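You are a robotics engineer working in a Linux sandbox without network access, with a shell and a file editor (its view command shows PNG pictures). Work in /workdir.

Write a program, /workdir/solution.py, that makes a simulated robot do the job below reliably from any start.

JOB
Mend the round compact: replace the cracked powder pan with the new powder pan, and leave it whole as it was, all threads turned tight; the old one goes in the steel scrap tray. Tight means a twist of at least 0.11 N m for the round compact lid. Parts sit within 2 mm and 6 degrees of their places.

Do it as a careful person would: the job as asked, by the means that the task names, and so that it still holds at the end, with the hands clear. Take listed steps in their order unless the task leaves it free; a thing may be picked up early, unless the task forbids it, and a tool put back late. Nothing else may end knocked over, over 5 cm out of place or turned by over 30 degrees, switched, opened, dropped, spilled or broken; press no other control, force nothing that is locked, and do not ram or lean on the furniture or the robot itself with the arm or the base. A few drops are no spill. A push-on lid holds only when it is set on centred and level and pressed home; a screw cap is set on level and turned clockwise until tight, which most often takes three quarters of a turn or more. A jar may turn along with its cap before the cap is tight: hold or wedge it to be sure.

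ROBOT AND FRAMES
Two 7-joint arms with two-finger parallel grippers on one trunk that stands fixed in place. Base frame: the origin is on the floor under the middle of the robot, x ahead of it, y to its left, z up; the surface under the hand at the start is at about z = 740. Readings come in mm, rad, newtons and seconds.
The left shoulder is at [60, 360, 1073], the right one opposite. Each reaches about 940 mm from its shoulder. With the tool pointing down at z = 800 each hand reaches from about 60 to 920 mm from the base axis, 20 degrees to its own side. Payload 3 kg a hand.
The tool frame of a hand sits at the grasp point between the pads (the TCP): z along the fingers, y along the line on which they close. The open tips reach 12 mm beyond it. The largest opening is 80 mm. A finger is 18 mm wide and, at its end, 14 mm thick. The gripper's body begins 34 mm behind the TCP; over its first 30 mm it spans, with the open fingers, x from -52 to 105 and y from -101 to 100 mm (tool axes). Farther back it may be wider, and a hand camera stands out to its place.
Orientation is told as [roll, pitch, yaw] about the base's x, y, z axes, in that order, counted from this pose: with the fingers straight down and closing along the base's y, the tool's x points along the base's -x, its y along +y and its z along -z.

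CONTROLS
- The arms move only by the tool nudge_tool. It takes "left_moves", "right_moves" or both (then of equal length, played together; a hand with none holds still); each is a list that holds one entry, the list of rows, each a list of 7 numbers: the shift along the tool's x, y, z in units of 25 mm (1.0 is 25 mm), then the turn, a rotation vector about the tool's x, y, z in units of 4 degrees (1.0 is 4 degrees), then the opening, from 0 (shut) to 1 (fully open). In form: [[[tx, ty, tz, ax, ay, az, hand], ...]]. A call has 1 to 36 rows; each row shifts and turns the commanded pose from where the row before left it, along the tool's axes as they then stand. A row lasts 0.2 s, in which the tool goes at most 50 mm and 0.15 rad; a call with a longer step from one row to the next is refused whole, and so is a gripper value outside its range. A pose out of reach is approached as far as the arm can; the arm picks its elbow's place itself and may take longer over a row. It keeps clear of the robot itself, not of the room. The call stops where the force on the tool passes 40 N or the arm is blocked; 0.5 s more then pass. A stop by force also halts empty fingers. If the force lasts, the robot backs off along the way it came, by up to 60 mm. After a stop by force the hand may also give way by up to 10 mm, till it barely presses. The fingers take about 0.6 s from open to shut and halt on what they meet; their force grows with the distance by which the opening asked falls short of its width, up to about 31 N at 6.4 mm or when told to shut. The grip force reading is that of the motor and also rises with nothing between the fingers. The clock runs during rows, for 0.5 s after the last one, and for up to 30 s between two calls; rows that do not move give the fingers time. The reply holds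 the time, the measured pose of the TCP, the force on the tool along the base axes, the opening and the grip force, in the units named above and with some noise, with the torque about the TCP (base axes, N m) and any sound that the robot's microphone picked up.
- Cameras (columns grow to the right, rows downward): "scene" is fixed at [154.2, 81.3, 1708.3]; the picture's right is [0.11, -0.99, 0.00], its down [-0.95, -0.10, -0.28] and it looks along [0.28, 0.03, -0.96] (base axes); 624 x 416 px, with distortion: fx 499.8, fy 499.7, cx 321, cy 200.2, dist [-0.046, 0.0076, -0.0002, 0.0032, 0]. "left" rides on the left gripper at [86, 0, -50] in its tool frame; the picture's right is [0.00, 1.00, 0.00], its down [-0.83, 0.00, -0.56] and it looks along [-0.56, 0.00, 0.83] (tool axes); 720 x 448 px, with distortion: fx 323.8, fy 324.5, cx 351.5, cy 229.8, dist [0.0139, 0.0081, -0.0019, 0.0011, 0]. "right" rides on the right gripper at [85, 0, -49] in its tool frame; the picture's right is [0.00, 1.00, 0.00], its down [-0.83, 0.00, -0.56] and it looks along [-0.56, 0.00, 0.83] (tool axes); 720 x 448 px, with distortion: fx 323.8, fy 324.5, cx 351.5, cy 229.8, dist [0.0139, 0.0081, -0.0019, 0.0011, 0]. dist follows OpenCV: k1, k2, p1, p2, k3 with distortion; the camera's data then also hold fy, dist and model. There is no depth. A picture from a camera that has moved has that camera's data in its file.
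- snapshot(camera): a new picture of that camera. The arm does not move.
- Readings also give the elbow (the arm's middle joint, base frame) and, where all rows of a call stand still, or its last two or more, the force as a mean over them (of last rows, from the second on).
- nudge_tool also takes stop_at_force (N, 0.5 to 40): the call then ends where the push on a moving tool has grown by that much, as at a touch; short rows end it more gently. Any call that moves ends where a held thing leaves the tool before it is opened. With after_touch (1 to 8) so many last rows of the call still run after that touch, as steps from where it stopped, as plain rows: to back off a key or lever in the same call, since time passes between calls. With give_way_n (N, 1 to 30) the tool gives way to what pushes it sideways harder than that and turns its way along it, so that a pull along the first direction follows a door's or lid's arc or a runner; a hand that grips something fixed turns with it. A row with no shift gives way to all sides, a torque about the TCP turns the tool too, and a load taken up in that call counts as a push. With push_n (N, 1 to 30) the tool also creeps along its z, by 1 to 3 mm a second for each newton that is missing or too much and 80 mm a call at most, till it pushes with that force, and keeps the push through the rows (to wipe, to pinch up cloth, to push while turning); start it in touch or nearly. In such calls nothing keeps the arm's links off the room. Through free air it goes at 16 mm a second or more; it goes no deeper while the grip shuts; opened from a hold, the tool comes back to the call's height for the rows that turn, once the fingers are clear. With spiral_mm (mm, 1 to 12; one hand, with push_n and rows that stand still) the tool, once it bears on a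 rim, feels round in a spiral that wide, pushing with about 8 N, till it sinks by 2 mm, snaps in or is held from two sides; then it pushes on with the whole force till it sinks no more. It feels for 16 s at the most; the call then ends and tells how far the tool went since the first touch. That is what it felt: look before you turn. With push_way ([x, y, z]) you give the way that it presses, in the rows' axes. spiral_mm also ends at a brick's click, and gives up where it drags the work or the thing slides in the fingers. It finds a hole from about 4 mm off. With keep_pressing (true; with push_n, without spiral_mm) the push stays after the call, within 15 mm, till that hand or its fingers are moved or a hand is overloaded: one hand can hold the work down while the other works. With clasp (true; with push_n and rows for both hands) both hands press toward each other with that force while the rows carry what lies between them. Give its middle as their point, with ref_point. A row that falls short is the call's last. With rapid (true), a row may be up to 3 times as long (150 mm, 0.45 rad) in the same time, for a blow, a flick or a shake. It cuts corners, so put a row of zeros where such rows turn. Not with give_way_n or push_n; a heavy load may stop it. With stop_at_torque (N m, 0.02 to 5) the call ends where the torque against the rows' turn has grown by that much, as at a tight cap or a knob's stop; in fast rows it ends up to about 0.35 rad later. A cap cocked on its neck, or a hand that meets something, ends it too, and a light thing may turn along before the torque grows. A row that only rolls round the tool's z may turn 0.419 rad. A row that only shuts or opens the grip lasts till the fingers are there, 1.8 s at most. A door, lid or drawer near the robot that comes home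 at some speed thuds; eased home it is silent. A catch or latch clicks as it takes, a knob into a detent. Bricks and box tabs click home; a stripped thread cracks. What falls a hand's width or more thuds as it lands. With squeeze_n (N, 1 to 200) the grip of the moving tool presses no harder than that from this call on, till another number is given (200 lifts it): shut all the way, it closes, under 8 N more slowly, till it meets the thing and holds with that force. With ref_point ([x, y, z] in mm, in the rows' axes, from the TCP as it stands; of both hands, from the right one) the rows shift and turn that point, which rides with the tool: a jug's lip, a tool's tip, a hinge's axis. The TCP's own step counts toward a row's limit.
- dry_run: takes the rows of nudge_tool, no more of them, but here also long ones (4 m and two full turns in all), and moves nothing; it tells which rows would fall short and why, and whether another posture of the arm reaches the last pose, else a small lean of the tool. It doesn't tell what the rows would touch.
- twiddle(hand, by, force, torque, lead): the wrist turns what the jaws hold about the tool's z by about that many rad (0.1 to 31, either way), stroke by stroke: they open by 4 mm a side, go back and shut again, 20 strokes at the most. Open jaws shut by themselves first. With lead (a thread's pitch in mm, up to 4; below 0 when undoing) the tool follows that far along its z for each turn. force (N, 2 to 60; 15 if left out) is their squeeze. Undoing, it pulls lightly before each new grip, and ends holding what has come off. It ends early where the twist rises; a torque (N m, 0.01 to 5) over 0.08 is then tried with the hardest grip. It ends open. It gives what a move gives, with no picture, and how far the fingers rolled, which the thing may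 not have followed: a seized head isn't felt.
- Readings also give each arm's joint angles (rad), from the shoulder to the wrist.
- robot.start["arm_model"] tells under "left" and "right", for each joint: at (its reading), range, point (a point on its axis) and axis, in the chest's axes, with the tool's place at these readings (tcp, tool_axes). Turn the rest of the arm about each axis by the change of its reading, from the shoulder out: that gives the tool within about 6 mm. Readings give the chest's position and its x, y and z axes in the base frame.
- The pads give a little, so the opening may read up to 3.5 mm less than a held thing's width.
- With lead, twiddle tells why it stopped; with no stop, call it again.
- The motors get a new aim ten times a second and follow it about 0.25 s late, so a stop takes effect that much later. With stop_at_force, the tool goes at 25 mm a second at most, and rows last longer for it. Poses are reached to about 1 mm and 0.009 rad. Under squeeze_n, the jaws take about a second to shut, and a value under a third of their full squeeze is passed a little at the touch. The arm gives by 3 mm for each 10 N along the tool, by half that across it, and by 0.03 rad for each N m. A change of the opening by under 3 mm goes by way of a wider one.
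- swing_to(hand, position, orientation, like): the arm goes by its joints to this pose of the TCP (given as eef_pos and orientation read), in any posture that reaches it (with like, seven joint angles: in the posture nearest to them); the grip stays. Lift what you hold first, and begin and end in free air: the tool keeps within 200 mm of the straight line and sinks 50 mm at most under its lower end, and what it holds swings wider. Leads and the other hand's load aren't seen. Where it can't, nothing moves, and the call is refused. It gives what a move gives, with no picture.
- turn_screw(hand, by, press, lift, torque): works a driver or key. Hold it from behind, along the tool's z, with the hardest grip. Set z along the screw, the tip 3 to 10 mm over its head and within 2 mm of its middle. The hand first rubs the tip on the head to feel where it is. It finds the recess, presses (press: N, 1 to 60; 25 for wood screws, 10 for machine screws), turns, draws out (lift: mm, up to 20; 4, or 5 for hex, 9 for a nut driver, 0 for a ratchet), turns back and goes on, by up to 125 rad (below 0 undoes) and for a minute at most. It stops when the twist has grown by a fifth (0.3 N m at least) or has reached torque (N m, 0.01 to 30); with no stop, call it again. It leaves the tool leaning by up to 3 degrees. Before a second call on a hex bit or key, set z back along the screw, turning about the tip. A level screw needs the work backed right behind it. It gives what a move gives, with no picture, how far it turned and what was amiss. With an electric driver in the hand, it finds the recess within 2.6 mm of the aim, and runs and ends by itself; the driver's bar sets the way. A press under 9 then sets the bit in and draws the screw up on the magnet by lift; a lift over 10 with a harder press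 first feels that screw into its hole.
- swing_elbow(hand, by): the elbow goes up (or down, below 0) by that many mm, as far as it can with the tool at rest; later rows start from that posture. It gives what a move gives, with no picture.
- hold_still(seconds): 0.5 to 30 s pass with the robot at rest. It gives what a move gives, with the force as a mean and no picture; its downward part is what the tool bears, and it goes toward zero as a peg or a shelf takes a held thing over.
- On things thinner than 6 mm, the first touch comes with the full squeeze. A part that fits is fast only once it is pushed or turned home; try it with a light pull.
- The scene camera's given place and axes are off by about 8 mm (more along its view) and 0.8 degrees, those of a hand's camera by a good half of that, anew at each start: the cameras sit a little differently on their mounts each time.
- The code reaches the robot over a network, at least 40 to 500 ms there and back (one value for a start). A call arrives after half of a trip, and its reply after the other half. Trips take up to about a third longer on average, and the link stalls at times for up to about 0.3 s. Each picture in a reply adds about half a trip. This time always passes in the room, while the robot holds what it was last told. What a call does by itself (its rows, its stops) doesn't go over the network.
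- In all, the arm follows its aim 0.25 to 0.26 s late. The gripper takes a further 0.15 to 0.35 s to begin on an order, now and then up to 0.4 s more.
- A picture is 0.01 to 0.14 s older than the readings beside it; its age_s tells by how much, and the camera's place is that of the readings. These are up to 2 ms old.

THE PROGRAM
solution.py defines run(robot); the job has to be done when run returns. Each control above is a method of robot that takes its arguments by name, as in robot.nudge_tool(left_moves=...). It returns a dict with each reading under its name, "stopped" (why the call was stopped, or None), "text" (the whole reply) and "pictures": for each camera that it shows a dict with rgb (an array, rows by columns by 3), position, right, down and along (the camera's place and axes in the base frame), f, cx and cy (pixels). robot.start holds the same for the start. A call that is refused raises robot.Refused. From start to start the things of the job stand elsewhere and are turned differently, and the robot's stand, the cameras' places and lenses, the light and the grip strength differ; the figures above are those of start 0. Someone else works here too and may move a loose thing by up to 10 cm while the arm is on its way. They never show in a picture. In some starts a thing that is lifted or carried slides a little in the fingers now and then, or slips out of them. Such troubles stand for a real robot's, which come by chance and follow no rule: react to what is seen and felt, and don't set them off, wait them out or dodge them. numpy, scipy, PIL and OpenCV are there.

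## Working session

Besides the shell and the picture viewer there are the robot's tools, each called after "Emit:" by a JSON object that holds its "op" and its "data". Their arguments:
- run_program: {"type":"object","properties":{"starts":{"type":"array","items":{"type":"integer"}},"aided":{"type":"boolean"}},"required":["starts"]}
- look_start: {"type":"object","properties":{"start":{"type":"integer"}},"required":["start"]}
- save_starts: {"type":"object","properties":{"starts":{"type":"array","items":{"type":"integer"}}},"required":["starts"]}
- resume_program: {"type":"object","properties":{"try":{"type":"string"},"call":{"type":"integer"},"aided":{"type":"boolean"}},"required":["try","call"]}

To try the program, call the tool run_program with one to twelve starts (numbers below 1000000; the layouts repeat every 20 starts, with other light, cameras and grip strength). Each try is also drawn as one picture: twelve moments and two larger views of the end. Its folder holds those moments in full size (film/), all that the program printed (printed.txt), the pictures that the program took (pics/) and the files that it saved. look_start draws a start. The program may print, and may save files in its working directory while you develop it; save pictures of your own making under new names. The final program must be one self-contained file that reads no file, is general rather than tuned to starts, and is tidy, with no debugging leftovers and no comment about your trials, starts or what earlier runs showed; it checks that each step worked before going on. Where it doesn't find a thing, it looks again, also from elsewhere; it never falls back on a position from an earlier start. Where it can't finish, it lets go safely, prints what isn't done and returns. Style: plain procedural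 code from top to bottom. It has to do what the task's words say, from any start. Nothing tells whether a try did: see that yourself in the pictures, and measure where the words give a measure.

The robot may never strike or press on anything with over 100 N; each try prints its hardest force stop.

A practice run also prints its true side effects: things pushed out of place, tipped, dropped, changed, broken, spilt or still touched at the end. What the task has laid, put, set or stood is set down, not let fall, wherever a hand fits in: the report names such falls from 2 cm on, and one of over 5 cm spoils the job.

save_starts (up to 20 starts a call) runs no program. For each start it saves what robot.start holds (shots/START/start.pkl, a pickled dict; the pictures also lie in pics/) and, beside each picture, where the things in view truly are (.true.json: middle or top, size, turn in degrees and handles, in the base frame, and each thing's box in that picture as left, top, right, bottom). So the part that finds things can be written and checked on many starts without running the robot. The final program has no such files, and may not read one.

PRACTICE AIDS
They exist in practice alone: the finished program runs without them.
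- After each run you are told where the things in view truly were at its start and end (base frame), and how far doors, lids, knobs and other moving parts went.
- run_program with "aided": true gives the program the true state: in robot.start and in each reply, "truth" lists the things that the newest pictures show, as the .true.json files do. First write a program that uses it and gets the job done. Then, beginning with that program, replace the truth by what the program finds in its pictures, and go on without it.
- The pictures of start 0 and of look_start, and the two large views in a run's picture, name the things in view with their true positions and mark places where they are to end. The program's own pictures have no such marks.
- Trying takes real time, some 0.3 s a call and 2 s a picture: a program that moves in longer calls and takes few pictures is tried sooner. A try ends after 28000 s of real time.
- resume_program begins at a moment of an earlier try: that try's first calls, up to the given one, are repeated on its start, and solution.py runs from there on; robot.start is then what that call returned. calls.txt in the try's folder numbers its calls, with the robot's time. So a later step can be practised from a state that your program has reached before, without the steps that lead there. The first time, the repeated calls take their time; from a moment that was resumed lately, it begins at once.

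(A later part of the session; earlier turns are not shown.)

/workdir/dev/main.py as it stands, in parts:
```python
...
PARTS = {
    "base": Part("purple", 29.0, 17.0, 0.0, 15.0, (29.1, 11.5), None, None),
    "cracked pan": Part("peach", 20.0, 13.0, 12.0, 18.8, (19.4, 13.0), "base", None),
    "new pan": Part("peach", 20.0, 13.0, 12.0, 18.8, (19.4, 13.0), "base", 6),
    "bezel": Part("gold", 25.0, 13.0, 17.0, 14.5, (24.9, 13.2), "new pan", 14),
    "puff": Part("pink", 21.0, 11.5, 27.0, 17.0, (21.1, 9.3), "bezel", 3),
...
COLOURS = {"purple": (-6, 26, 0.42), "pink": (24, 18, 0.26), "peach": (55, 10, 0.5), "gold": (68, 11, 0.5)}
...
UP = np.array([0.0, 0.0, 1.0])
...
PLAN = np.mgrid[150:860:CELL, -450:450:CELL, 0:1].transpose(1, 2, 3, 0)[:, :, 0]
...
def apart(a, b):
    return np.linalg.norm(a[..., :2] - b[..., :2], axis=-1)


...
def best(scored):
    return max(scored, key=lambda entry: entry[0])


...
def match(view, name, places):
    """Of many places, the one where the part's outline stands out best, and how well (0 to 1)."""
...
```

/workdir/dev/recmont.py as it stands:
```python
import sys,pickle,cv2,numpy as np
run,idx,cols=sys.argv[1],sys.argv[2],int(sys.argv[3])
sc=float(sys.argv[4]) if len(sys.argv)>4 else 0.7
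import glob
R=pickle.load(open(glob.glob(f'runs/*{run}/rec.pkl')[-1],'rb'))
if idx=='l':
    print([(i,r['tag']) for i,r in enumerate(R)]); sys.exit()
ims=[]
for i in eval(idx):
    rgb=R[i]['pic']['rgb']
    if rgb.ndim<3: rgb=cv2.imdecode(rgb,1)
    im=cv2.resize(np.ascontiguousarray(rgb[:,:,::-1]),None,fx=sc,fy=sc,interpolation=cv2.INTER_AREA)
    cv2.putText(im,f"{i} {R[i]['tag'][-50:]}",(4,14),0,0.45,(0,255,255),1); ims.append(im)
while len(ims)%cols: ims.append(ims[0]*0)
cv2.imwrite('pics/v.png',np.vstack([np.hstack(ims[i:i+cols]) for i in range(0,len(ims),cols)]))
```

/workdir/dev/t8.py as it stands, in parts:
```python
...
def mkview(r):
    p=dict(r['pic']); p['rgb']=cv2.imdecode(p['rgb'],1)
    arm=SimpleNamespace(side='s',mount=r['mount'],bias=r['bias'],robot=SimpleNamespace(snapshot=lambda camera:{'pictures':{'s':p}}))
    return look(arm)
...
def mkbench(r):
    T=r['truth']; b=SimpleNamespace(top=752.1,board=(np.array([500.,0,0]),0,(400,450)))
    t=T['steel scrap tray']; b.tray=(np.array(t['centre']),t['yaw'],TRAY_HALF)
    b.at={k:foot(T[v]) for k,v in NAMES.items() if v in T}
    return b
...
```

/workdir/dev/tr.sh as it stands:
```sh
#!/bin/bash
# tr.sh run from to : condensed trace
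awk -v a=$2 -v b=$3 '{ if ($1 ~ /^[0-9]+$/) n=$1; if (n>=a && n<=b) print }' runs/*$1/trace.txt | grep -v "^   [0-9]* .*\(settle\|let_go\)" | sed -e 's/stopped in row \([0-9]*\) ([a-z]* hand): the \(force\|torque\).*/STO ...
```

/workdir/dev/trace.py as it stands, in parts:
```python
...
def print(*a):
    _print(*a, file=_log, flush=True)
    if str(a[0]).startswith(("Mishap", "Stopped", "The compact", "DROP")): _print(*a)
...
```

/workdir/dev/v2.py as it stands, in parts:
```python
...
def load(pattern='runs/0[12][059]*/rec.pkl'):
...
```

```bash
cd /workdir; bash dev/tr.sh 031_start20 55 125; python3 dev/recmont.py 031_start20 '[10,11,12,13,15,17]' 2 1.0
```

```text
   62 pick>sink>shift 141.3 [391.0, 10.5, 792.3] 30 F [-0.2, 0.2, 0.0] T -0.02 w 75.9 0.0
   65 pick>stay 145.4 [390.1, 10.2, 792.4] 30 F [0.1, 0.0, 0.5] T 0.02 w 57.6 25.5
   66 pick>fly 146.8 [389.9, 10.6, 823.4] 30 F [-0.3, 0.2, 0.2] T -0.01 w 57.6 24.8
   68 park>set_down>carry>travel>fly 150.7 [370.5, -28.9, 821.6] 18 F [-0.1, 0.1, -0.1] T 0.0 w 0.0 19.8
Mishap: the lid slipped in the fingers or out of them.
   69 recover>fly 152.2 [371.0, -29.0, 836.8] 18 F [-0.2, -0.1, 1.3] T 0.01 w 0.0 19.2
   70 find>travel>fly 158.6 [357.5, -81.2, 838.6] -105 F [-0.2, -0.4, 0.8] T -0.02 w 0.0 19.5
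      truth powder puff [390.0, 10.0, 785.0] tilt 0
      truth gold bezel [390.0, 10.0, 776.0] tilt 0
      truth round compact lid [356.0, -73.0, 768.0] tilt 180
DROP lid [356.0, -73.0, 768.0] tilt 180 call 71
   71 find>look picture 11
   72 find>travel>fly 165.9 [408.0, -61.5, 836.3] 15 F [-0.3, 0.6, -0.7] T 0.0 w 0.0 19.5
   73 find>look picture 12
   74 pick>feel_top>travel>fly 172.7 [358.4, -71.8, 836.6] -90 F [-0.1, 0.4, 0.2] T 0.02 w 25.8 0.1
   75 pick>feel_top>sink>shift 173.7 [357.3, -73.1, 836.6] -90 F [0.0, -0.6, 0.4] T -0.02 w 25.8 0.2
   84 pick>feel_top>touch>shift 189.7 [356.2, -73.4, 796.4] -90 F [-0.8, 0.0, 0.6] T -0.03 w 25.8 0.0 STOP36
   85 pick>fly 191.2 [355.1, -72.9, 810.4] -90 F [0.6, 0.1, 0.2] T 0.01 w 25.8 0.1
   86 pick>travel>fly 192.6 [357.8, -72.9, 810.1] -90 F [-0.5, -0.2, -0.3] T -0.01 w 79.9 0.0
   87 pick>shift 199.0 [358.7, -72.2, 778.3] -90 F [-0.4, 0.3, 0.4] T -0.02 w 79.9 0.1
   88 pick>stay 200.9 [358.7, -72.2, 778.4] -90 F [-0.4, 0.7, -0.1] T -0.02 w 57.2 24.9
   89 pick>fly 202.7 [358.4, -72.2, 823.5] -90 F [-0.1, -0.4, -1.0] T -0.02 w 57.2 24.7
   91 park>set_down>carry>travel>fly 208.6 [348.8, -82.0, 825.2] -12 F [-0.9, 0.7, -0.7] T 0.02 w 0.0 20.0
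Mishap: the lid slipped in the fingers or out of them.
   92 recover>fly 210.0 [348.2, -81.0, 837.4] -12 F [0.9, -0.1, 0.4] T 0.03 w 0.0 19.4
   93 find>travel>fly 211.4 [403.3, -81.7, 836.6] 0 F [-0.5, -0.1, 0.4] T 0.0 w 0.0 20.1
      truth round compact lid [350.0, -80.0, 768.0] tilt 180
DROP lid [350.0, -80.0, 768.0] tilt 180 call 94
   94 find>look picture 13
   95 pick>feel_top>travel>fly 214.8 [351.5, -80.9, 836.9] 30 F [-0.4, -0.2, 0.6] T 0.02 w 26.3 0.0
   96 pick>feel_top>sink>shift 215.8 [350.0, -79.2, 837.0] 30 F [0.1, -1.3, -1.4] T -0.05 w 26.3 0.2
   99 pick>feel_top>touch>shift 225.6 [349.4, -80.9, 796.6] 30 F [-0.1, 0.3, -0.8] T 0.01 w 26.3 0.2 STOP35
   100 pick>fly 227.0 [348.9, -81.5, 810.9] 30 F [0.2, -0.1, -0.5] T -0.02 w 26.3 0.0
   101 pick>travel>fly 228.9 [350.5, -79.8, 810.6] 30 F [-0.9, -0.1, 1.9] T -0.02 w 79.9 0.1
   102 pick>shift 235.3 [350.2, -80.5, 777.5] 30 F [-1.1, -0.2, 0.8] T 0.0 w 79.9 0.1
   103 pick>stay 237.3 [349.7, -79.6, 776.6] 30 F [-0.2, 0.2, -1.2] T 0.01 w 58.2 24.8
   104 pick>fly 239.1 [350.2, -81.1, 822.8] 30 F [-0.8, 0.4, -0.4] T 0.0 w 58.2 24.6
   105 park>set_down>carry>travel>fly 241.3 [348.7, -83.0, 823.5] 0 F [-0.8, 0.4, 0.0] T -0.01 w 58.2 25.5
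   106 park>set_down>shift 244.7 [346.8, -81.7, 785.5] 0 F [0.2, 0.8, -0.4] T 0.02 w 58.2 24.5
   107 park>set_down>touch>shift 247.7 [347.8, -81.7, 776.6] 0 F [1.1, -0.7, -0.1] T -0.01 w 58.2 25.7 STOP11
      truth round compact lid [347.0, -81.0, 768.0] tilt 180
   112 park>set_down>release>look picture 14
   113 park>set_down>release>fly 256.0 [347.1, -81.8, 835.3] 0 F [0.0, -0.4, -0.4] T -0.01 w 75.5 0.1
   114 find>travel>fly 257.4 [402.7, -82.4, 836.6] 0 F [0.7, 0.7, 0.0] T -0.02 w 75.5 0.2
   115 find>look picture 15
   116 pick>feel_top>travel>fly 260.7 [347.3, -79.3, 838.9] 30 F [-0.4, 0.1, -0.4] T 0.0 w 25.7 0.1
   117 pick>feel_top>sink>shift 261.7 [347.4, -79.6, 836.2] 30 F [0.4, -0.5, 0.2] T -0.01 w 25.7 0.0
   118 pick>feel_top>touch>shift 269.4 [349.4, -79.6, 796.4] 30 F [0.1, -0.2, -0.3] T 0.0 w 25.6 0.2 STOP34
   119 pick>fly 270.8 [348.7, -78.9, 811.1] 30 F [0.4, 0.1, 0.3] T 0.01 w 25.7 0.1
   120 pick>travel>fly 272.7 [347.6, -80.6, 812.2] 30 F [-0.2, 0.5, -0.3] T -0.02 w 80.2 0.1
   123 pick>shift 281.5 [346.4, -78.9, 774.8] 30 F [-0.6, -0.5, 0.4] T -0.01 w 80.2 0.1
   124 pick>stay 283.6 [346.3, -78.9, 774.9] 30 F [-0.8, -0.5, 0.5] T -0.01 w 58.0 24.9
   125 pick>fly 285.4 [346.3, -78.5, 821.4] 30 F [1.1, 0.5, -0.5] T 0.01 w 58.0 25.0
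```

View /workdir/pics/v.png

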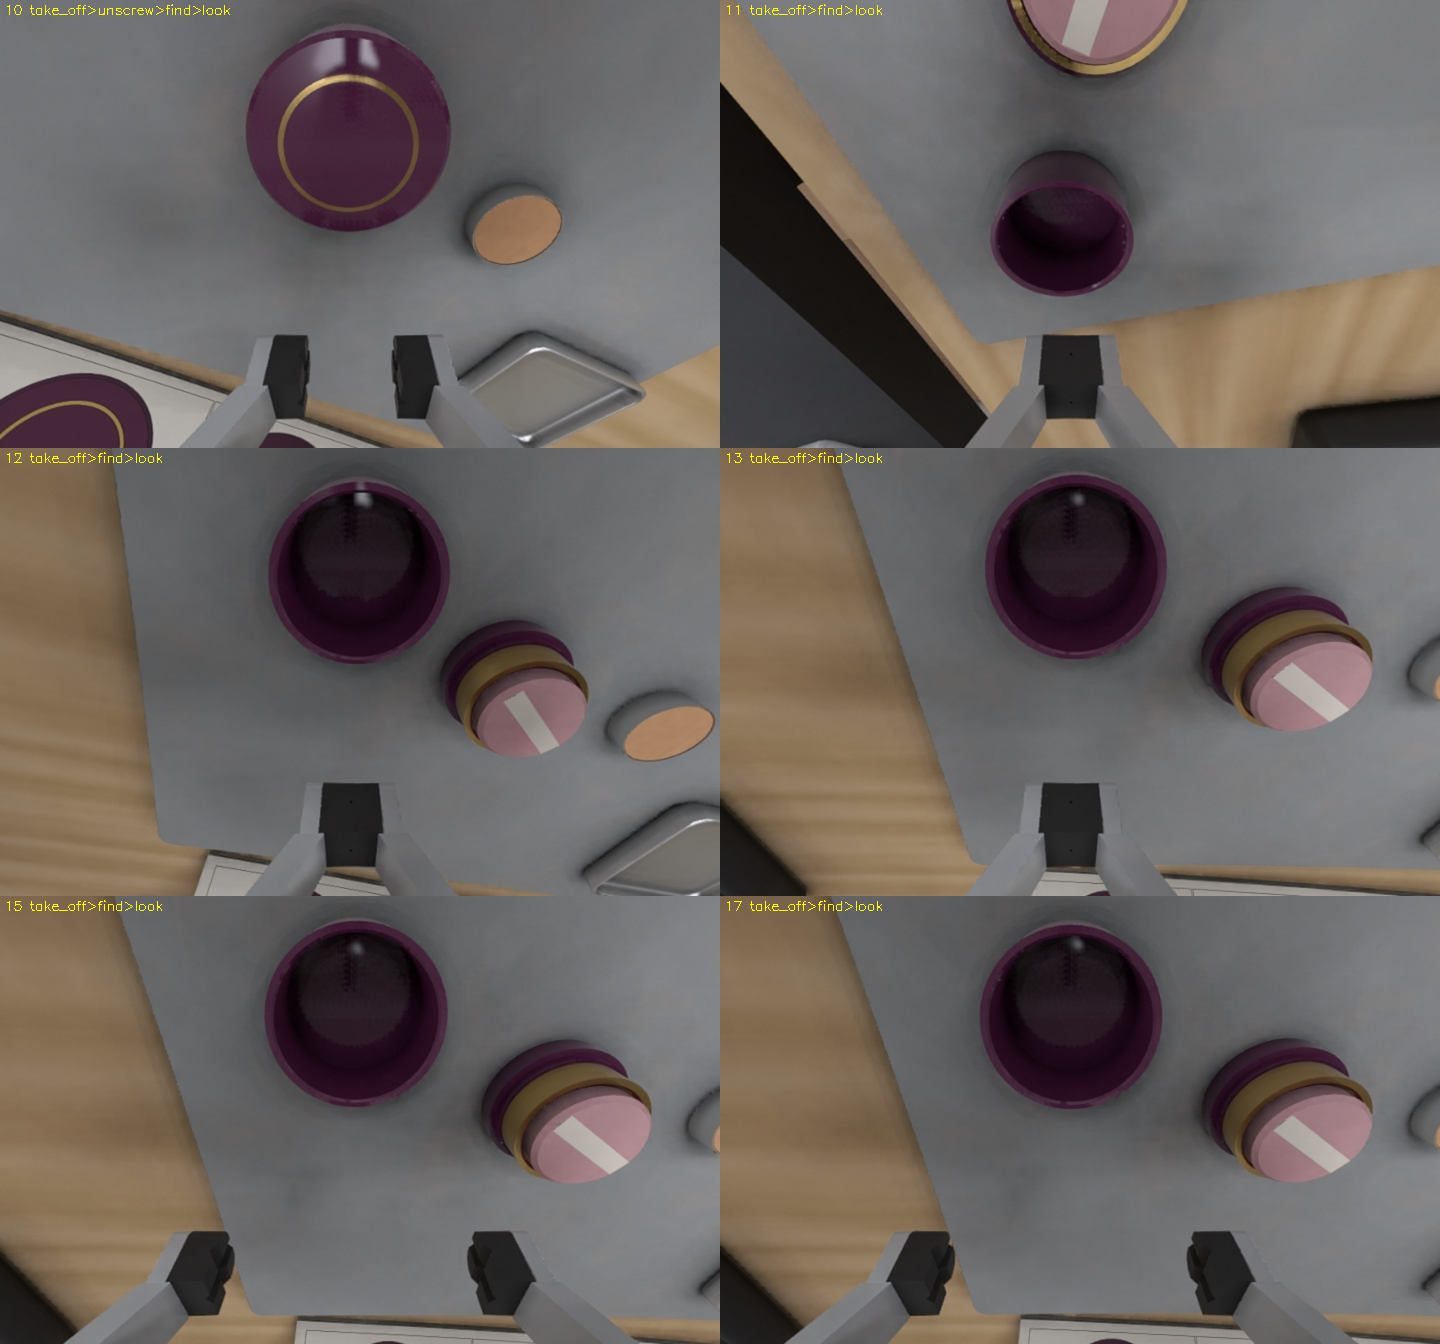

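```bash
cd /workdir; for s in 21 25 27; do echo == $s; grep -n -B9 -m1 "DROP lid" runs/031_start$s/trace.txt | cut -c1-150; done; echo; grep -n -B12 -A25 -m1 "slipped" runs/029_start11/trace.txt | cut -c1-150; ls runs/029_start11
```

```text
== 21
72-   60 take_off>pick>stay 125.5 [379.8, -6.4, 792.4] 0 F [0.1, 0.5, 0.2] T -0.03 w 58.2 20.9
73-   61 take_off>pick>fly 126.8 [379.3, -6.6, 822.4] 0 F [-0.9, 0.7, -0.7] T 0.02 w 58.2 21.1
74-   63 take_off>park>set_down>carry>travel>fly 130.2 [440.1, -55.6, 823.2] 0 F [-0.2, 0.0, -0.2] T 0.0 w 0.0 15.5
75-Mishap: the lid slipped in the fingers or out of them.
76-   64 recover>fly 131.4 [439.0, -56.2, 837.7] 0 F [-0.8, 0.1, -0.2] T -0.01 w 0.0 15.2
77-   65 take_off>find>travel>fly 136.2 [440.4, -0.6, 837.7] 90 F [-0.1, -0.6, -0.3] T 0.01 w 0.0 15.9
78-      truth powder puff [380.0, -7.0, 785.0] tilt 0
79-      truth gold bezel [380.0, -6.0, 776.0] tilt 0
80-      truth round compact lid [464.0, -72.0, 768.0] tilt 180
81:DROP lid [464.0, -72.0, 768.0] tilt 180 call 66
== 25
694-      truth round compact lid [543.0, 20.0, 811.0] tilt 0
695-      in hand lid [0. 0. 3.] tilt 0
696-   562 close>put_in>seat>find>look picture 88
697-      note puff [488.7  21.1 779.1] err [-0.3  0.1  0.1]
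698-   564 close>put_in>seat>carry>travel>fly 969.7 [489.7, 22.4, 823.2] 0 F [0.1, 0.4, 0.3] T -0.02 w 0.1 19.8
699-Mishap: the lid slipped in the fingers or out of them.
700-   565 recover>fly 971.0 [489.8, 22.2, 836.3] 0 F [0.7, -0.2, -0.1] T -0.02 w 0.1 19.1
701-   566 close>put_in>take_off>find>travel>fly 972.3 [542.8, 23.6, 836.8] 0 F [0.2, -0.3, 0.2] T 0.02 w 0.1 19.4
702-      truth round compact lid [579.0, 23.0, 768.0] tilt 180
703:DROP lid [579.0, 23.0, 768.0] tilt 180 call 567
== 27
426-      truth round compact lid [491.0, -16.0, 816.0] tilt 0
427-      in hand lid [ 1. -0. -0.] tilt 0
428-   356 close>put_in>seat>find>look picture 49
429-      note puff [438.5 -16.5 779.2] err [ 0.5 -0.5  0.2]
430-   358 close>put_in>seat>carry>travel>fly 550.2 [457.8, -16.5, 822.5] 0 F [0.1, -0.1, 1.0] T 0.03 w 0.0 19.6
431-Mishap: the lid slipped in the fingers or out of them.
432-   359 recover>fly 551.5 [457.5, -17.8, 838.1] 0 F [-0.3, -0.7, 0.3] T 0.02 w 0.0 19.9
433-   360 close>put_in>take_off>find>travel>fly 552.9 [515.3, -14.9, 836.2] 0 F [0.2, -0.1, 0.7] T -0.02 w 0.0 19.5
434-      truth round compact lid [535.0, 24.0, 777.0] tilt 158
435:DROP lid [535.0, 24.0, 777.0] tilt 158 call 361

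67-   56 take_off>lift_out>pick>find>look_down>travel>fly 118.7 [446.9, -25.4, 822.1] 0 F [0.0, 0.3, -0.3] T 0.04 w 26.4 0.0
68-      truth round compact lid [392.0, -24.0, 784.0] tilt 0
69-   57 take_off>lift_out>pick>find>look_down>look picture 11
70-      note lid [391.8 -24.  767.6] err [-0.2 -0.  -0.4]
71-   58 take_off>lift_out>pick>travel>fly 120.9 [392.6, -24.7, 822.3] 0 F [0.6, 0.1, 0.5] T 0.0 w 75.4 0.2
72-   59 take_off>lift_out>pick>settle>shift 121.7 [391.2, -23.8, 822.3] 0 F [-1.0, -0.1, -0.8] T 0.02 w 75.4 0.0
73-   60 take_off>lift_out>pick>settle>shift 122.6 [391.3, -23.8, 822.3] 0 F [0.8, -0.6, -0.7] T 0.04 w 75.4 0.1
74-   61 take_off>lift_out>pick>sink>shift 125.5 [392.0, -23.8, 791.6] 0 F [0.1, -0.2, -0.4] T -0.01 w 75.4 0.1
75-   62 take_off>lift_out>pick>stay 127.2 [392.0, -23.8, 791.7] 0 F [0.2, 0.6, 0.4] T 0.03 w 58.1 27.4
76-   63 take_off>lift_out>pick>look picture 12
77-   64 take_off>lift_out>pick>fly 128.8 [392.4, -23.4, 820.1] 0 F [0.2, 1.0, -0.1] T -0.01 w 58.1 27.4
78-   65 take_off>lift_out>look_down>travel>fly 131.4 [444.1, -23.7, 822.5] 0 F [0.3, -1.1, 0.0] T 0.01 w 0.2 21.2 stopped in row 5 (left hand): the h
79:Mishap: the lid slipped in the fingers or out of them.
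80-   66 recover>let_go>stay 132.3 [444.1, -23.7, 822.4] 0 F [-0.3, 0.3, 0.5] T 0.02 w 0.2 21.0
81-   67 recover>let_go>stay 133.5 [444.1, -23.9, 822.2] 0 F [-0.5, 0.3, 1.1] T -0.01 w 1.9 0.2
82-   68 recover>let_go>stay 134.6 [444.0, -23.9, 822.1] 0 F [0.0, 0.4, -0.1] T -0.02 w 6.2 0.0
83-   69 recover>let_go>stay 135.7 [444.0, -24.0, 822.1] 0 F [-0.3, -0.8, 0.3] T 0.0 w 26.1 0.0
84-   70 recover>fly 136.9 [444.0, -23.9, 822.1] 0 F [-0.4, 1.3, -0.6] T 0.0 w 26.1 0.1
85-   71 take_off>find>look_down>travel>fly 138.2 [500.3, -23.5, 821.3] 0 F [-1.0, -0.9, 0.2] T 0.0 w 26.1 0.1
86-      truth gold bezel [392.0, -24.0, 776.0] tilt 0
87-      truth round compact lid [446.0, -20.0, 781.0] tilt 33
88-   72 take_off>find>look_down>look picture 13
89-   73 take_off>find>travel>fly 140.8 [499.5, -22.8, 952.8] 0 F [0.8, 0.2, 0.0] T 0.01 w 26.1 0.0
90-   74 take_off>find>travel>fly 142.5 [444.7, -24.0, 952.0] 0 F [0.2, 0.2, -0.4] T 0.01 w 26.1 0.0
91-      truth powder puff [392.0, -24.0, 785.0] tilt 0
92-   75 take_off>find>look picture 14
93-   76 take_off>find>travel>fly 145.3 [444.3, -23.9, 1052.2] 0 F [0.1, -0.3, 0.2] T 0.03 w 26.1 0.0
94-   77 take_off>find>travel>fly 146.6 [482.7, -62.1, 1051.9] 0 F [-0.3, 1.6, -0.5] T 0.0 w 26.1 0.1
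95-   78 take_off>find>look picture 15
96-   79 take_off>find>travel>fly 152.6 [483.3, -62.8, 1051.8] -90 F [-0.1, 0.3, 0.5] T 0.03 w 26.1 0.1
97-   80 take_off>find>look picture 16
98-Mishap: the lid wasn't found.
99-   81 recover>let_go>stay 155.0 [483.3, -62.8, 1051.9] -90 F [0.1, 0.5, 1.0] T 0.02 w 24.2 0.0
100-   82 recover>let_go>stay 156.0 [483.3, -62.8, 1051.9] -90 F [0.0, -0.4, 0.3] T -0.02 w 27.9 0.1
101-   83 recover>let_go>stay 157.1 [483.3, -62.8, 1051.9] -90 F [0.2, -0.3, 0.5] T 0.01 w 32.2 0.0
102-   84 recover>let_go>stay 158.4 [483.3, -62.8, 1051.9] -90 F [0.7, -0.4, 0.2] T -0.03 w 38.1 0.1
103-   85 recover>fly 159.6 [483.3, -62.7, 1051.9] -90 F [0.1, 0.0, 0.4] T -0.01 w 38.1 0.1
104-   86 take_off>find>look_down>travel>fly 164.5 [498.5, -23.7, 1051.0] 0 F [0.4, 0.1, -0.3] T 0.02 w 38.1 0.1
calls.txt
film
film.png
pics
printed.txt
rec.pkl
solution.py
trace.txt
```

```bash
cd /workdir; bash dev/tr.sh 031_start23 268 300; grep -n "picture" runs/031_start23/trace.txt | tail -22 | head -8
```

```text
   269 seat>carry>travel>fly 421.5 [463.4, 19.2, 808.5] -15 F [0.0, -0.3, 0.7] T 0.0 w 0.3 21.8
Mishap: the puff slipped in the fingers or out of them.
   270 recover>fly 422.7 [462.9, 18.5, 839.4] -15 F [0.1, -0.8, -0.1] T 0.01 w 0.3 21.7
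   271 find>travel>fly 424.1 [519.5, 20.0, 836.6] 0 F [-0.8, 0.0, 1.0] T 0.01 w 0.3 22.3
      truth powder puff [496.0, 10.0, 771.0] tilt 54
DROP puff [496.0, 10.0, 771.0] tilt 54 call 272
   272 find>look picture 45
   273 find>travel>fly 427.3 [518.2, 17.8, 950.4] 0 F [0.4, 0.0, 0.9] T -0.02 w 0.3 21.7
   274 find>travel>fly 428.9 [463.0, 20.9, 953.3] 0 F [0.7, -0.2, 0.8] T 0.03 w 0.3 21.9
   275 find>look picture 46
   276 find>travel>fly 433.5 [462.4, 21.6, 1050.9] 0 F [0.3, 0.3, 0.6] T 0.02 w 0.3 22.0
   277 find>travel>fly 435.0 [437.2, 74.2, 1051.0] 0 F [-0.9, 0.2, 0.3] T 0.02 w 0.3 21.6
   278 find>look picture 47
   279 find>travel>fly 442.6 [435.5, 74.9, 1052.8] -90 F [-0.3, -0.2, 0.4] T -0.03 w 0.3 21.5
   280 find>look picture 48
Mishap: the puff wasn't found.
   285 recover>fly 451.2 [435.4, 75.0, 1052.8] -90 F [0.5, -0.6, 0.5] T -0.01 w 26.0 0.0
   286 find>travel>fly 456.0 [517.3, 19.1, 1052.4] 0 F [-0.6, -0.2, 0.8] T 0.0 w 26.0 0.1
   287 find>travel>fly 459.1 [516.8, 18.5, 836.6] 0 F [0.8, 1.4, 0.3] T 0.01 w 26.0 0.2
   288 find>look picture 49
   289 find>travel>fly 462.2 [517.5, 17.9, 954.6] 0 F [-0.5, -0.1, -0.1] T 0.02 w 26.0 0.1
   290 find>travel>fly 463.8 [462.5, 19.9, 950.5] 0 F [0.7, -0.3, 0.0] T 0.0 w 26.0 0.1
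   291 find>look picture 50
   292 find>travel>fly 468.4 [463.8, 20.3, 1052.4] 0 F [0.1, 0.7, -0.3] T -0.01 w 26.0 0.1
   293 find>travel>fly 469.8 [433.9, 73.5, 1051.9] 0 F [-0.1, 0.8, -0.4] T 0.0 w 26.0 0.0
   294 find>look picture 51
   295 find>travel>fly 477.4 [435.0, 75.6, 1051.0] -90 F [-0.6, -0.6, 0.8] T -0.02 w 26.0 0.0
   296 find>look picture 52
Mishap: the puff wasn't found.
   297 recover>fly 481.6 [435.1, 75.7, 1051.0] -90 F [0.6, 0.6, 0.4] T -0.02 w 26.0 0.0
   298 find>travel>fly 486.4 [518.4, 19.1, 1051.6] 0 F [-0.4, 0.5, -0.9] T 0.01 w 26.0 0.1
   299 find>travel>fly 489.4 [520.2, 19.4, 837.7] 0 F [0.6, -0.2, 0.0] T 0.02 w 26.0 0.0
   300 find>look picture 53
285:   229 put_in>take_off>find>look picture 39
303:   245 put_in>take_off>park>set_down>release>look picture 40
306:   248 put_in>take_off>find>look picture 41
309:   250 put_in>sits_right>find>look picture 42
312:   252 put_in>seat>find>look picture 43
330:   267 put_in>seat>find>look picture 44
338:   272 put_in>take_off>find>look picture 45
341:   275 put_in>take_off>find>look picture 46
```

```bash
cd /workdir; bash dev/tr.sh 031_start25 118 215
```

```text
   118 pick>fly 219.6 [489.2, 21.2, 802.2] 16 F [-0.3, -0.4, -0.6] T -0.01 w 48.3 24.5
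   120 park>set_down>carry>travel>fly 223.4 [557.4, 62.2, 802.2] 8 F [-0.4, 0.2, 0.5] T 0.01 w 0.1 18.4
Mishap: the bezel slipped in the fingers or out of them.
   121 recover>fly 224.8 [556.7, 61.8, 838.2] 8 F [1.2, 0.1, 0.1] T 0.03 w 0.1 18.3
   122 find>travel>fly 226.7 [611.5, 47.7, 836.8] -15 F [0.9, 0.1, -0.3] T 0.01 w 0.1 18.4
      truth gold bezel [523.0, 40.0, 771.0] tilt 33
DROP bezel [523.0, 40.0, 771.0] tilt 33 call 123
   123 find>look picture 17
   124 find>travel>fly 229.8 [577.6, 51.3, 835.8] 15 F [0.3, -0.1, 0.2] T 0.03 w 0.1 18.2
   125 find>look picture 18
   126 pick>feel_top>travel>fly 232.4 [520.1, 41.2, 835.5] 0 F [-0.2, -0.8, 0.2] T -0.01 w 34.1 0.0
   127 pick>feel_top>sink>shift 234.1 [520.1, 40.0, 823.9] 0 F [-0.7, -0.1, -0.5] T 0.0 w 34.1 0.1
   130 pick>feel_top>touch>shift 241.1 [520.1, 39.5, 799.9] 0 F [0.1, -0.4, -0.4] T 0.01 w 34.1 0.0 STOP22
   131 pick>fly 242.4 [520.0, 39.3, 814.3] 0 F [-0.1, -0.4, -0.7] T -0.03 w 34.1 0.0
   132 pick>travel>fly 244.2 [520.4, 39.3, 814.1] 0 F [0.2, 0.0, -0.4] T 0.01 w 76.3 0.0
   135 pick>shift 251.6 [520.3, 39.8, 786.0] 0 F [-0.2, -0.9, 0.3] T 0.01 w 76.3 0.1
   136 pick>stay 253.8 [520.3, 39.9, 786.3] 0 F [-0.2, 0.5, -0.5] T 0.01 w 6.5 25.1
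Mishap: the fingers closed to 6 mm, which isn't the bezel.
   141 recover>fly 260.9 [520.6, 38.6, 836.1] 0 F [0.1, 0.8, -0.1] T 0.01 w 25.7 0.0
   142 find>travel>fly 262.2 [574.7, 42.1, 837.5] 0 F [0.5, 0.3, 0.1] T 0.01 w 25.7 0.0
      truth gold bezel [514.0, 60.0, 767.0] tilt 22
      truth steel scrap tray [502.0, 154.0, 759.0] tilt 0
   143 find>look picture 19
   144 find>travel>fly 265.6 [565.4, 89.6, 836.6] 30 F [-0.4, -0.5, 0.0] T -0.02 w 25.7 0.1
   145 find>look picture 20
      note bezel [515.5  60.  752.1] err [1.5 0.  2.1]
   146 pick>travel>fly 267.9 [515.3, 59.8, 837.6] 30 F [-0.6, -0.5, -0.7] T 0.0 w 65.5 0.1
   147 pick>sink>shift 272.9 [515.4, 59.6, 778.3] 30 F [0.4, 0.4, 0.2] T 0.03 w 65.6 0.1 STOP22
Mishap: something is in the hand's way.
   148 recover>fly 274.4 [515.9, 60.5, 837.9] 30 F [0.1, 0.3, 0.1] T -0.04 w 65.5 0.1
   149 find>travel>fly 275.8 [563.6, 87.0, 836.4] 30 F [-0.1, -0.6, 0.5] T -0.02 w 65.5 0.1
   150 find>look picture 21
      note bezel [514.1  61.5 752.1] err [0.1 1.5 1.1]
   151 pick>travel>fly 282.6 [512.5, 61.5, 836.5] -90 F [-0.5, 0.4, 0.5] T -0.02 w 65.5 0.0
   153 pick>sink>shift 289.0 [514.1, 61.3, 767.3] -90 F [0.0, 0.4, 0.9] T -0.04 w 65.5 0.0
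   154 pick>stay 290.9 [514.1, 61.4, 767.2] -90 F [-0.1, 0.5, -0.4] T 0.0 w 49.3 25.0
   155 pick>fly 292.4 [513.3, 60.2, 807.5] -90 F [0.9, -0.5, -0.1] T -0.01 w 49.3 25.4
   156 park>set_down>carry>travel>fly 297.4 [626.4, 105.5, 807.2] 0 F [-0.5, 0.3, -0.1] T 0.0 w 49.3 24.8
   157 park>set_down>shift 300.4 [624.0, 106.3, 776.2] 0 F [0.4, 0.2, -0.8] T 0.0 w 49.3 25.0
   158 park>set_down>touch>shift 303.0 [624.3, 105.3, 767.3] 0 F [-0.9, -1.2, 0.0] T -0.03 w 49.3 25.2 STOP9
      truth gold bezel [630.0, 106.0, 758.0] tilt 0
   163 park>set_down>release>look picture 22
   164 park>set_down>release>fly 310.5 [624.0, 105.8, 837.4] 0 F [0.5, 0.1, 0.2] T 0.02 w 65.8 0.1
   165 find>travel>fly 311.8 [678.3, 104.4, 836.8] 0 F [-0.9, 0.2, 1.3] T -0.01 w 65.8 0.1
   166 find>look picture 23
      note bezel [630.2 106.1 752.1] err [0.2 0.1 0.1]
   167 scrap>find_tray>travel>fly 313.8 [679.8, 103.6, 883.3] 0 F [0.1, -0.3, -0.7] T 0.01 w 65.8 0.0
   168 scrap>find_tray>travel>fly 316.6 [504.9, 143.7, 882.0] 0 F [-0.3, 0.3, 0.3] T -0.01 w 65.8 0.1
   169 scrap>find_tray>look picture 24
   170 scrap>find>travel>fly 319.4 [544.2, 21.4, 881.1] 0 F [-0.6, -0.3, -0.7] T 0.02 w 65.8 0.0
   171 scrap>find>travel>fly 320.7 [544.2, 20.2, 835.7] 0 F [0.6, 0.8, 0.2] T -0.01 w 65.8 0.1
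   172 scrap>find>look picture 25
      note cracked pan [486.5  19.8 764.1] err [ 0.5 -0.2  0.1]
   173 scrap>pick>travel>fly 322.9 [486.7, 19.7, 836.6] 0 F [0.1, -0.8, -0.3] T -0.01 w 56.2 0.1
   174 scrap>pick>sink>shift 327.2 [486.0, 20.7, 782.8] 0 F [-0.5, -0.1, 0.6] T 0.04 w 56.2 0.0
   179 scrap>pick>stay 333.0 [486.8, 20.1, 783.2] 0 F [0.5, -1.3, 0.6] T -0.01 w 38.1 24.9
   180 scrap>pick>fly 334.3 [486.3, 21.1, 811.0] 0 F [0.6, 0.3, -0.5] T 0.07 w 38.1 25.0
   181 scrap>set_down>carry>travel>fly 337.5 [503.0, 153.0, 810.9] 30 F [1.3, 0.7, -0.2] T -0.01 w 38.1 24.8
   182 scrap>set_down>shift 340.0 [502.5, 152.3, 784.6] 30 F [0.5, -0.6, -0.6] T -0.01 w 38.1 25.1
   183 scrap>set_down>touch>shift 342.6 [502.8, 152.0, 775.2] 30 F [0.2, -0.1, -0.7] T -0.03 w 38.1 25.0 STOP9
      truth cracked powder pan [503.0, 152.0, 762.0] tilt 0
   188 scrap>set_down>release>look picture 26
   189 scrap>set_down>release>fly 350.1 [503.3, 152.5, 837.4] 30 F [-1.1, 0.6, 0.7] T 0.01 w 50.1 0.1
   190 scrap>find_tray>travel>fly 351.4 [502.4, 151.2, 880.9] 30 F [0.0, 0.1, -0.7] T 0.0 w 50.1 0.1
   191 scrap>find_tray>travel>fly 353.7 [503.3, 153.3, 882.8] 0 F [-0.4, -0.1, 0.4] T -0.01 w 50.1 0.0
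   192 scrap>find_tray>look picture 27
   193 scrap>find>travel>fly 358.0 [529.9, 103.3, 883.0] -60 F [0.0, 1.3, -0.3] T 0.03 w 50.1 0.1
   194 scrap>find>travel>fly 359.3 [530.2, 104.6, 837.2] -60 F [0.0, 0.2, 0.1] T -0.02 w 50.1 0.0
   195 scrap>find>look picture 28
      note cracked pan [502.5 151.8 756.1] err [-0.5 -0.2  0.1]
   196 find>travel>fly 363.5 [574.9, -110.1, 837.6] 0 F [-0.3, 0.5, -0.1] T -0.02 w 50.1 0.0
   197 find>look picture 29
      note new pan [ 521.5 -107.3  752.1] err [ 0.5 -0.3  0.1]
   198 seat>find>travel>fly 365.4 [576.7, -107.3, 837.8] 0 F [0.0, -0.1, 0.0] T 0.02 w 50.1 0.2
   199 seat>find>look picture 30
      note new pan [ 521.4 -107.3  752.1] err [ 0.4 -0.3  0.1]
   200 seat>pick>travel>fly 367.5 [521.5, -106.2, 836.7] 0 F [0.2, -0.3, -1.2] T 0.02 w 56.1 0.0
   202 seat>pick>sink>shift 373.8 [520.8, -108.5, 771.3] 0 F [-0.4, -0.1, -0.4] T 0.02 w 56.1 0.1
   204 seat>pick>stay 376.6 [521.7, -107.3, 770.8] 0 F [-0.3, 0.3, 0.8] T 0.0 w 38.3 24.7
   205 seat>pick>fly 378.1 [520.5, -107.5, 810.2] 0 F [-0.1, 0.2, -0.8] T -0.01 w 38.3 25.0
   206 seat>find>travel>fly 381.2 [541.8, 20.8, 812.0] 0 F [0.7, 0.4, -0.8] T 0.02 w 38.2 25.1
      truth new powder pan [542.0, 21.0, 795.0] tilt 0
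      in hand new pan [-0.  0.  5.] tilt 0
   207 seat>find>look picture 31
      note base [487.5  20.2 752.1] err [0.5 0.2 0.1]
   208 seat>carry>travel>fly 383.6 [488.9, 18.7, 810.6] 0 F [-0.1, 0.0, 0.3] T 0.03 w 38.2 25.6
   211 seat>sink>shift 387.6 [488.1, 20.0, 791.1] 0 F [0.0, 0.2, -0.2] T 0.0 w 38.2 24.6
   212 seat>touch>shift 389.4 [487.9, 19.9, 789.4] 0 F [-0.1, 0.1, -0.5] T -0.04 w 38.2 25.2 STOP5
touched new pan [ 0.1 -0.3  6.6]
   213 seat>press>stay 391.1 [488.0, 20.7, 786.7] 0 F [-0.4, 0.3, 4.5] T 0.0 w 38.2 25.1
pressed new pan [0.2 0.5 3.9] 
   214 seat>ease>shift 392.1 [488.0, 20.7, 786.8] 0 F [0.1, -0.5, 1.4] T -0.02 w 38.2 24.7
Mishap: the new pan stands 3.9 mm too high.
   215 recover>park>set_down>carry>travel>fly 393.4 [487.9, 20.6, 811.9] 0 F [0.6, -0.2, 0.3] T 0.0 w 38.2 25.0
```

```bash
cd /workdir; grep -H "in hand" runs/03[01]*/trace.txt | awk '{gsub(/\[|\]/," "); s=0; for(i=1;i<=NF;i++) if ($i ~ /^-?[0-9]+\.$/ && ($i+0>1 || $i+0<-1)) s=1; if (s || $NF+0>1) print}' | cut -c1-120; grep -H "^pressed" runs/030*/trace.txt | awk '{print $1,$2,$3,$4,$5,$6,$7,$8}' | cut -c6-90 | column -c 200; python3 dev/recmont.py 031_start23 '[45,46]' 2 1.0
```

```text
runs/030_start14/trace.txt:      in hand puff   0.  0. -1.  tilt 3
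runs/030_start15/trace.txt:      in hand puff  -0.  0. -1.  tilt 4
runs/030_start18/trace.txt:      in hand puff   2. -0. -2.  tilt 5
runs/030_start19/trace.txt:      in hand bezel   1. -0.  0.  tilt 2
runs/030_start4/trace.txt:      in hand puff  -0.  0.  0.  tilt 2
runs/031_start25/trace.txt:      in hand new pan  -0.  0.  5.  tilt 0
runs/031_start25/trace.txt:      in hand lid  0. 0. 3.  tilt 0bash: column: command not found
```

View /workdir/pics/v.png

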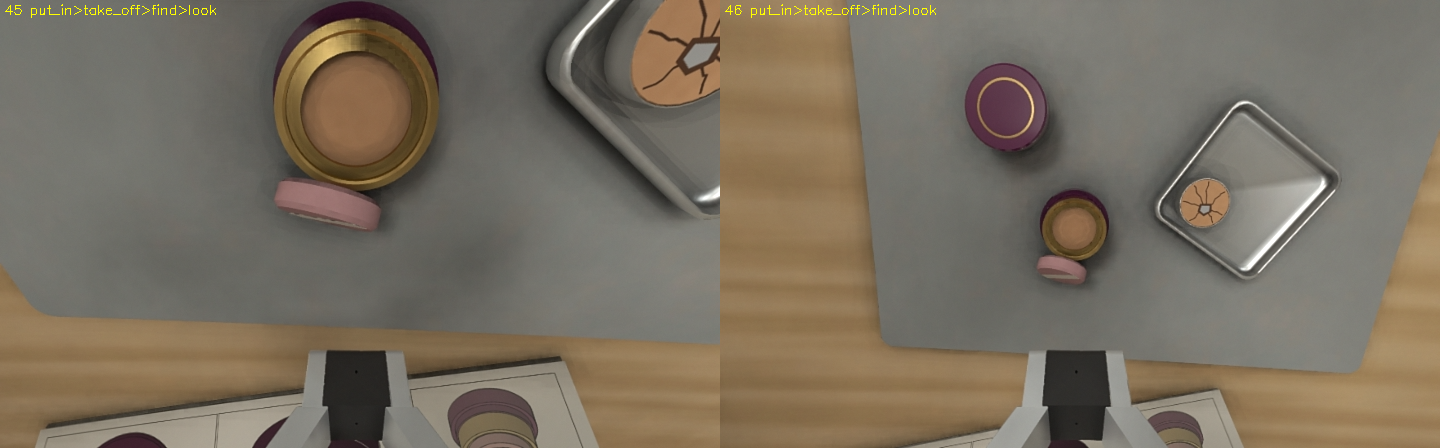

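```bash
cd /workdir; cat > dev/t9.py <<'EOF'
import sys; sys.path.insert(0,'dev')
from t8 import *
def scored(view, bench, name, within, avoid=None):
    last, hue = bench.at[name], COLOURS[PARTS[name].colour][0]
    places = PLAN[(apart(PLAN, last) < within)]
    for other, there in bench.at.items():
        if abs(COLOURS[PARTS[other].colour][0] - hue) < 20 and apart(there, last) > 35:
            places = places[apart(places, there) > 25]
    if avoid: places = places[apart(places,last)>avoid]
    return best(match(view, name, places + (bench.top + z) * UP) for z in range(0, 31, 6))
R=pickle.load(open('runs/031_start23/rec.pkl','rb'))
for i in (45,46,47,48):
    v=mkview(R[i]); b=mkbench(R[i])
    s,g=scored(v,b,'puff',100); s2,g2=scored(v,b,'puff',140,45)
    print(i,round(s,2),(g-b.at['puff']).round(),round(s2,2),(g2-b.at['puff']).round())
    for n in ('bezel','new pan','lid'):
        s2,g2=scored(v,b,n,140,50); print('    ',n,round(s2,2),(g2-b.at[n]).round())
EOF
python3 dev/t9.py
```

```text
45 0.19 [-1.  0. 14.] 0.1 [114.  80.  32.]
     bezel 0.22 [130. -50.   1.]
     new pan 0.24 [-8. 80.  6.]
     lid 0.02 [52. 48.  6.]
46 0.24 [6. 0. 8.] 0.05 [-121.  -28.   32.]
     bezel 0.17 [120.  70.  13.]
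     new pan 0.12 [124.  62.  18.]
     lid 0.03 [60. 48.  6.]
47 0.22 [-11.   5.  32.] 0.06 [-124.  -25.   32.]
     bezel 0.16 [137. -20.  13.]
     new pan 0.09 [130.  -8.  12.]
     lid 0.02 [62. 66. 12.]
48 0.29 [ 4. -5. 14.] 0.07 [-114.  -38.   20.]
     bezel 0.06 [140.  -2.  13.]
     new pan 0.06 [134. -38.   6.]
     lid 0.04 [ 5. 50. 30.]
```

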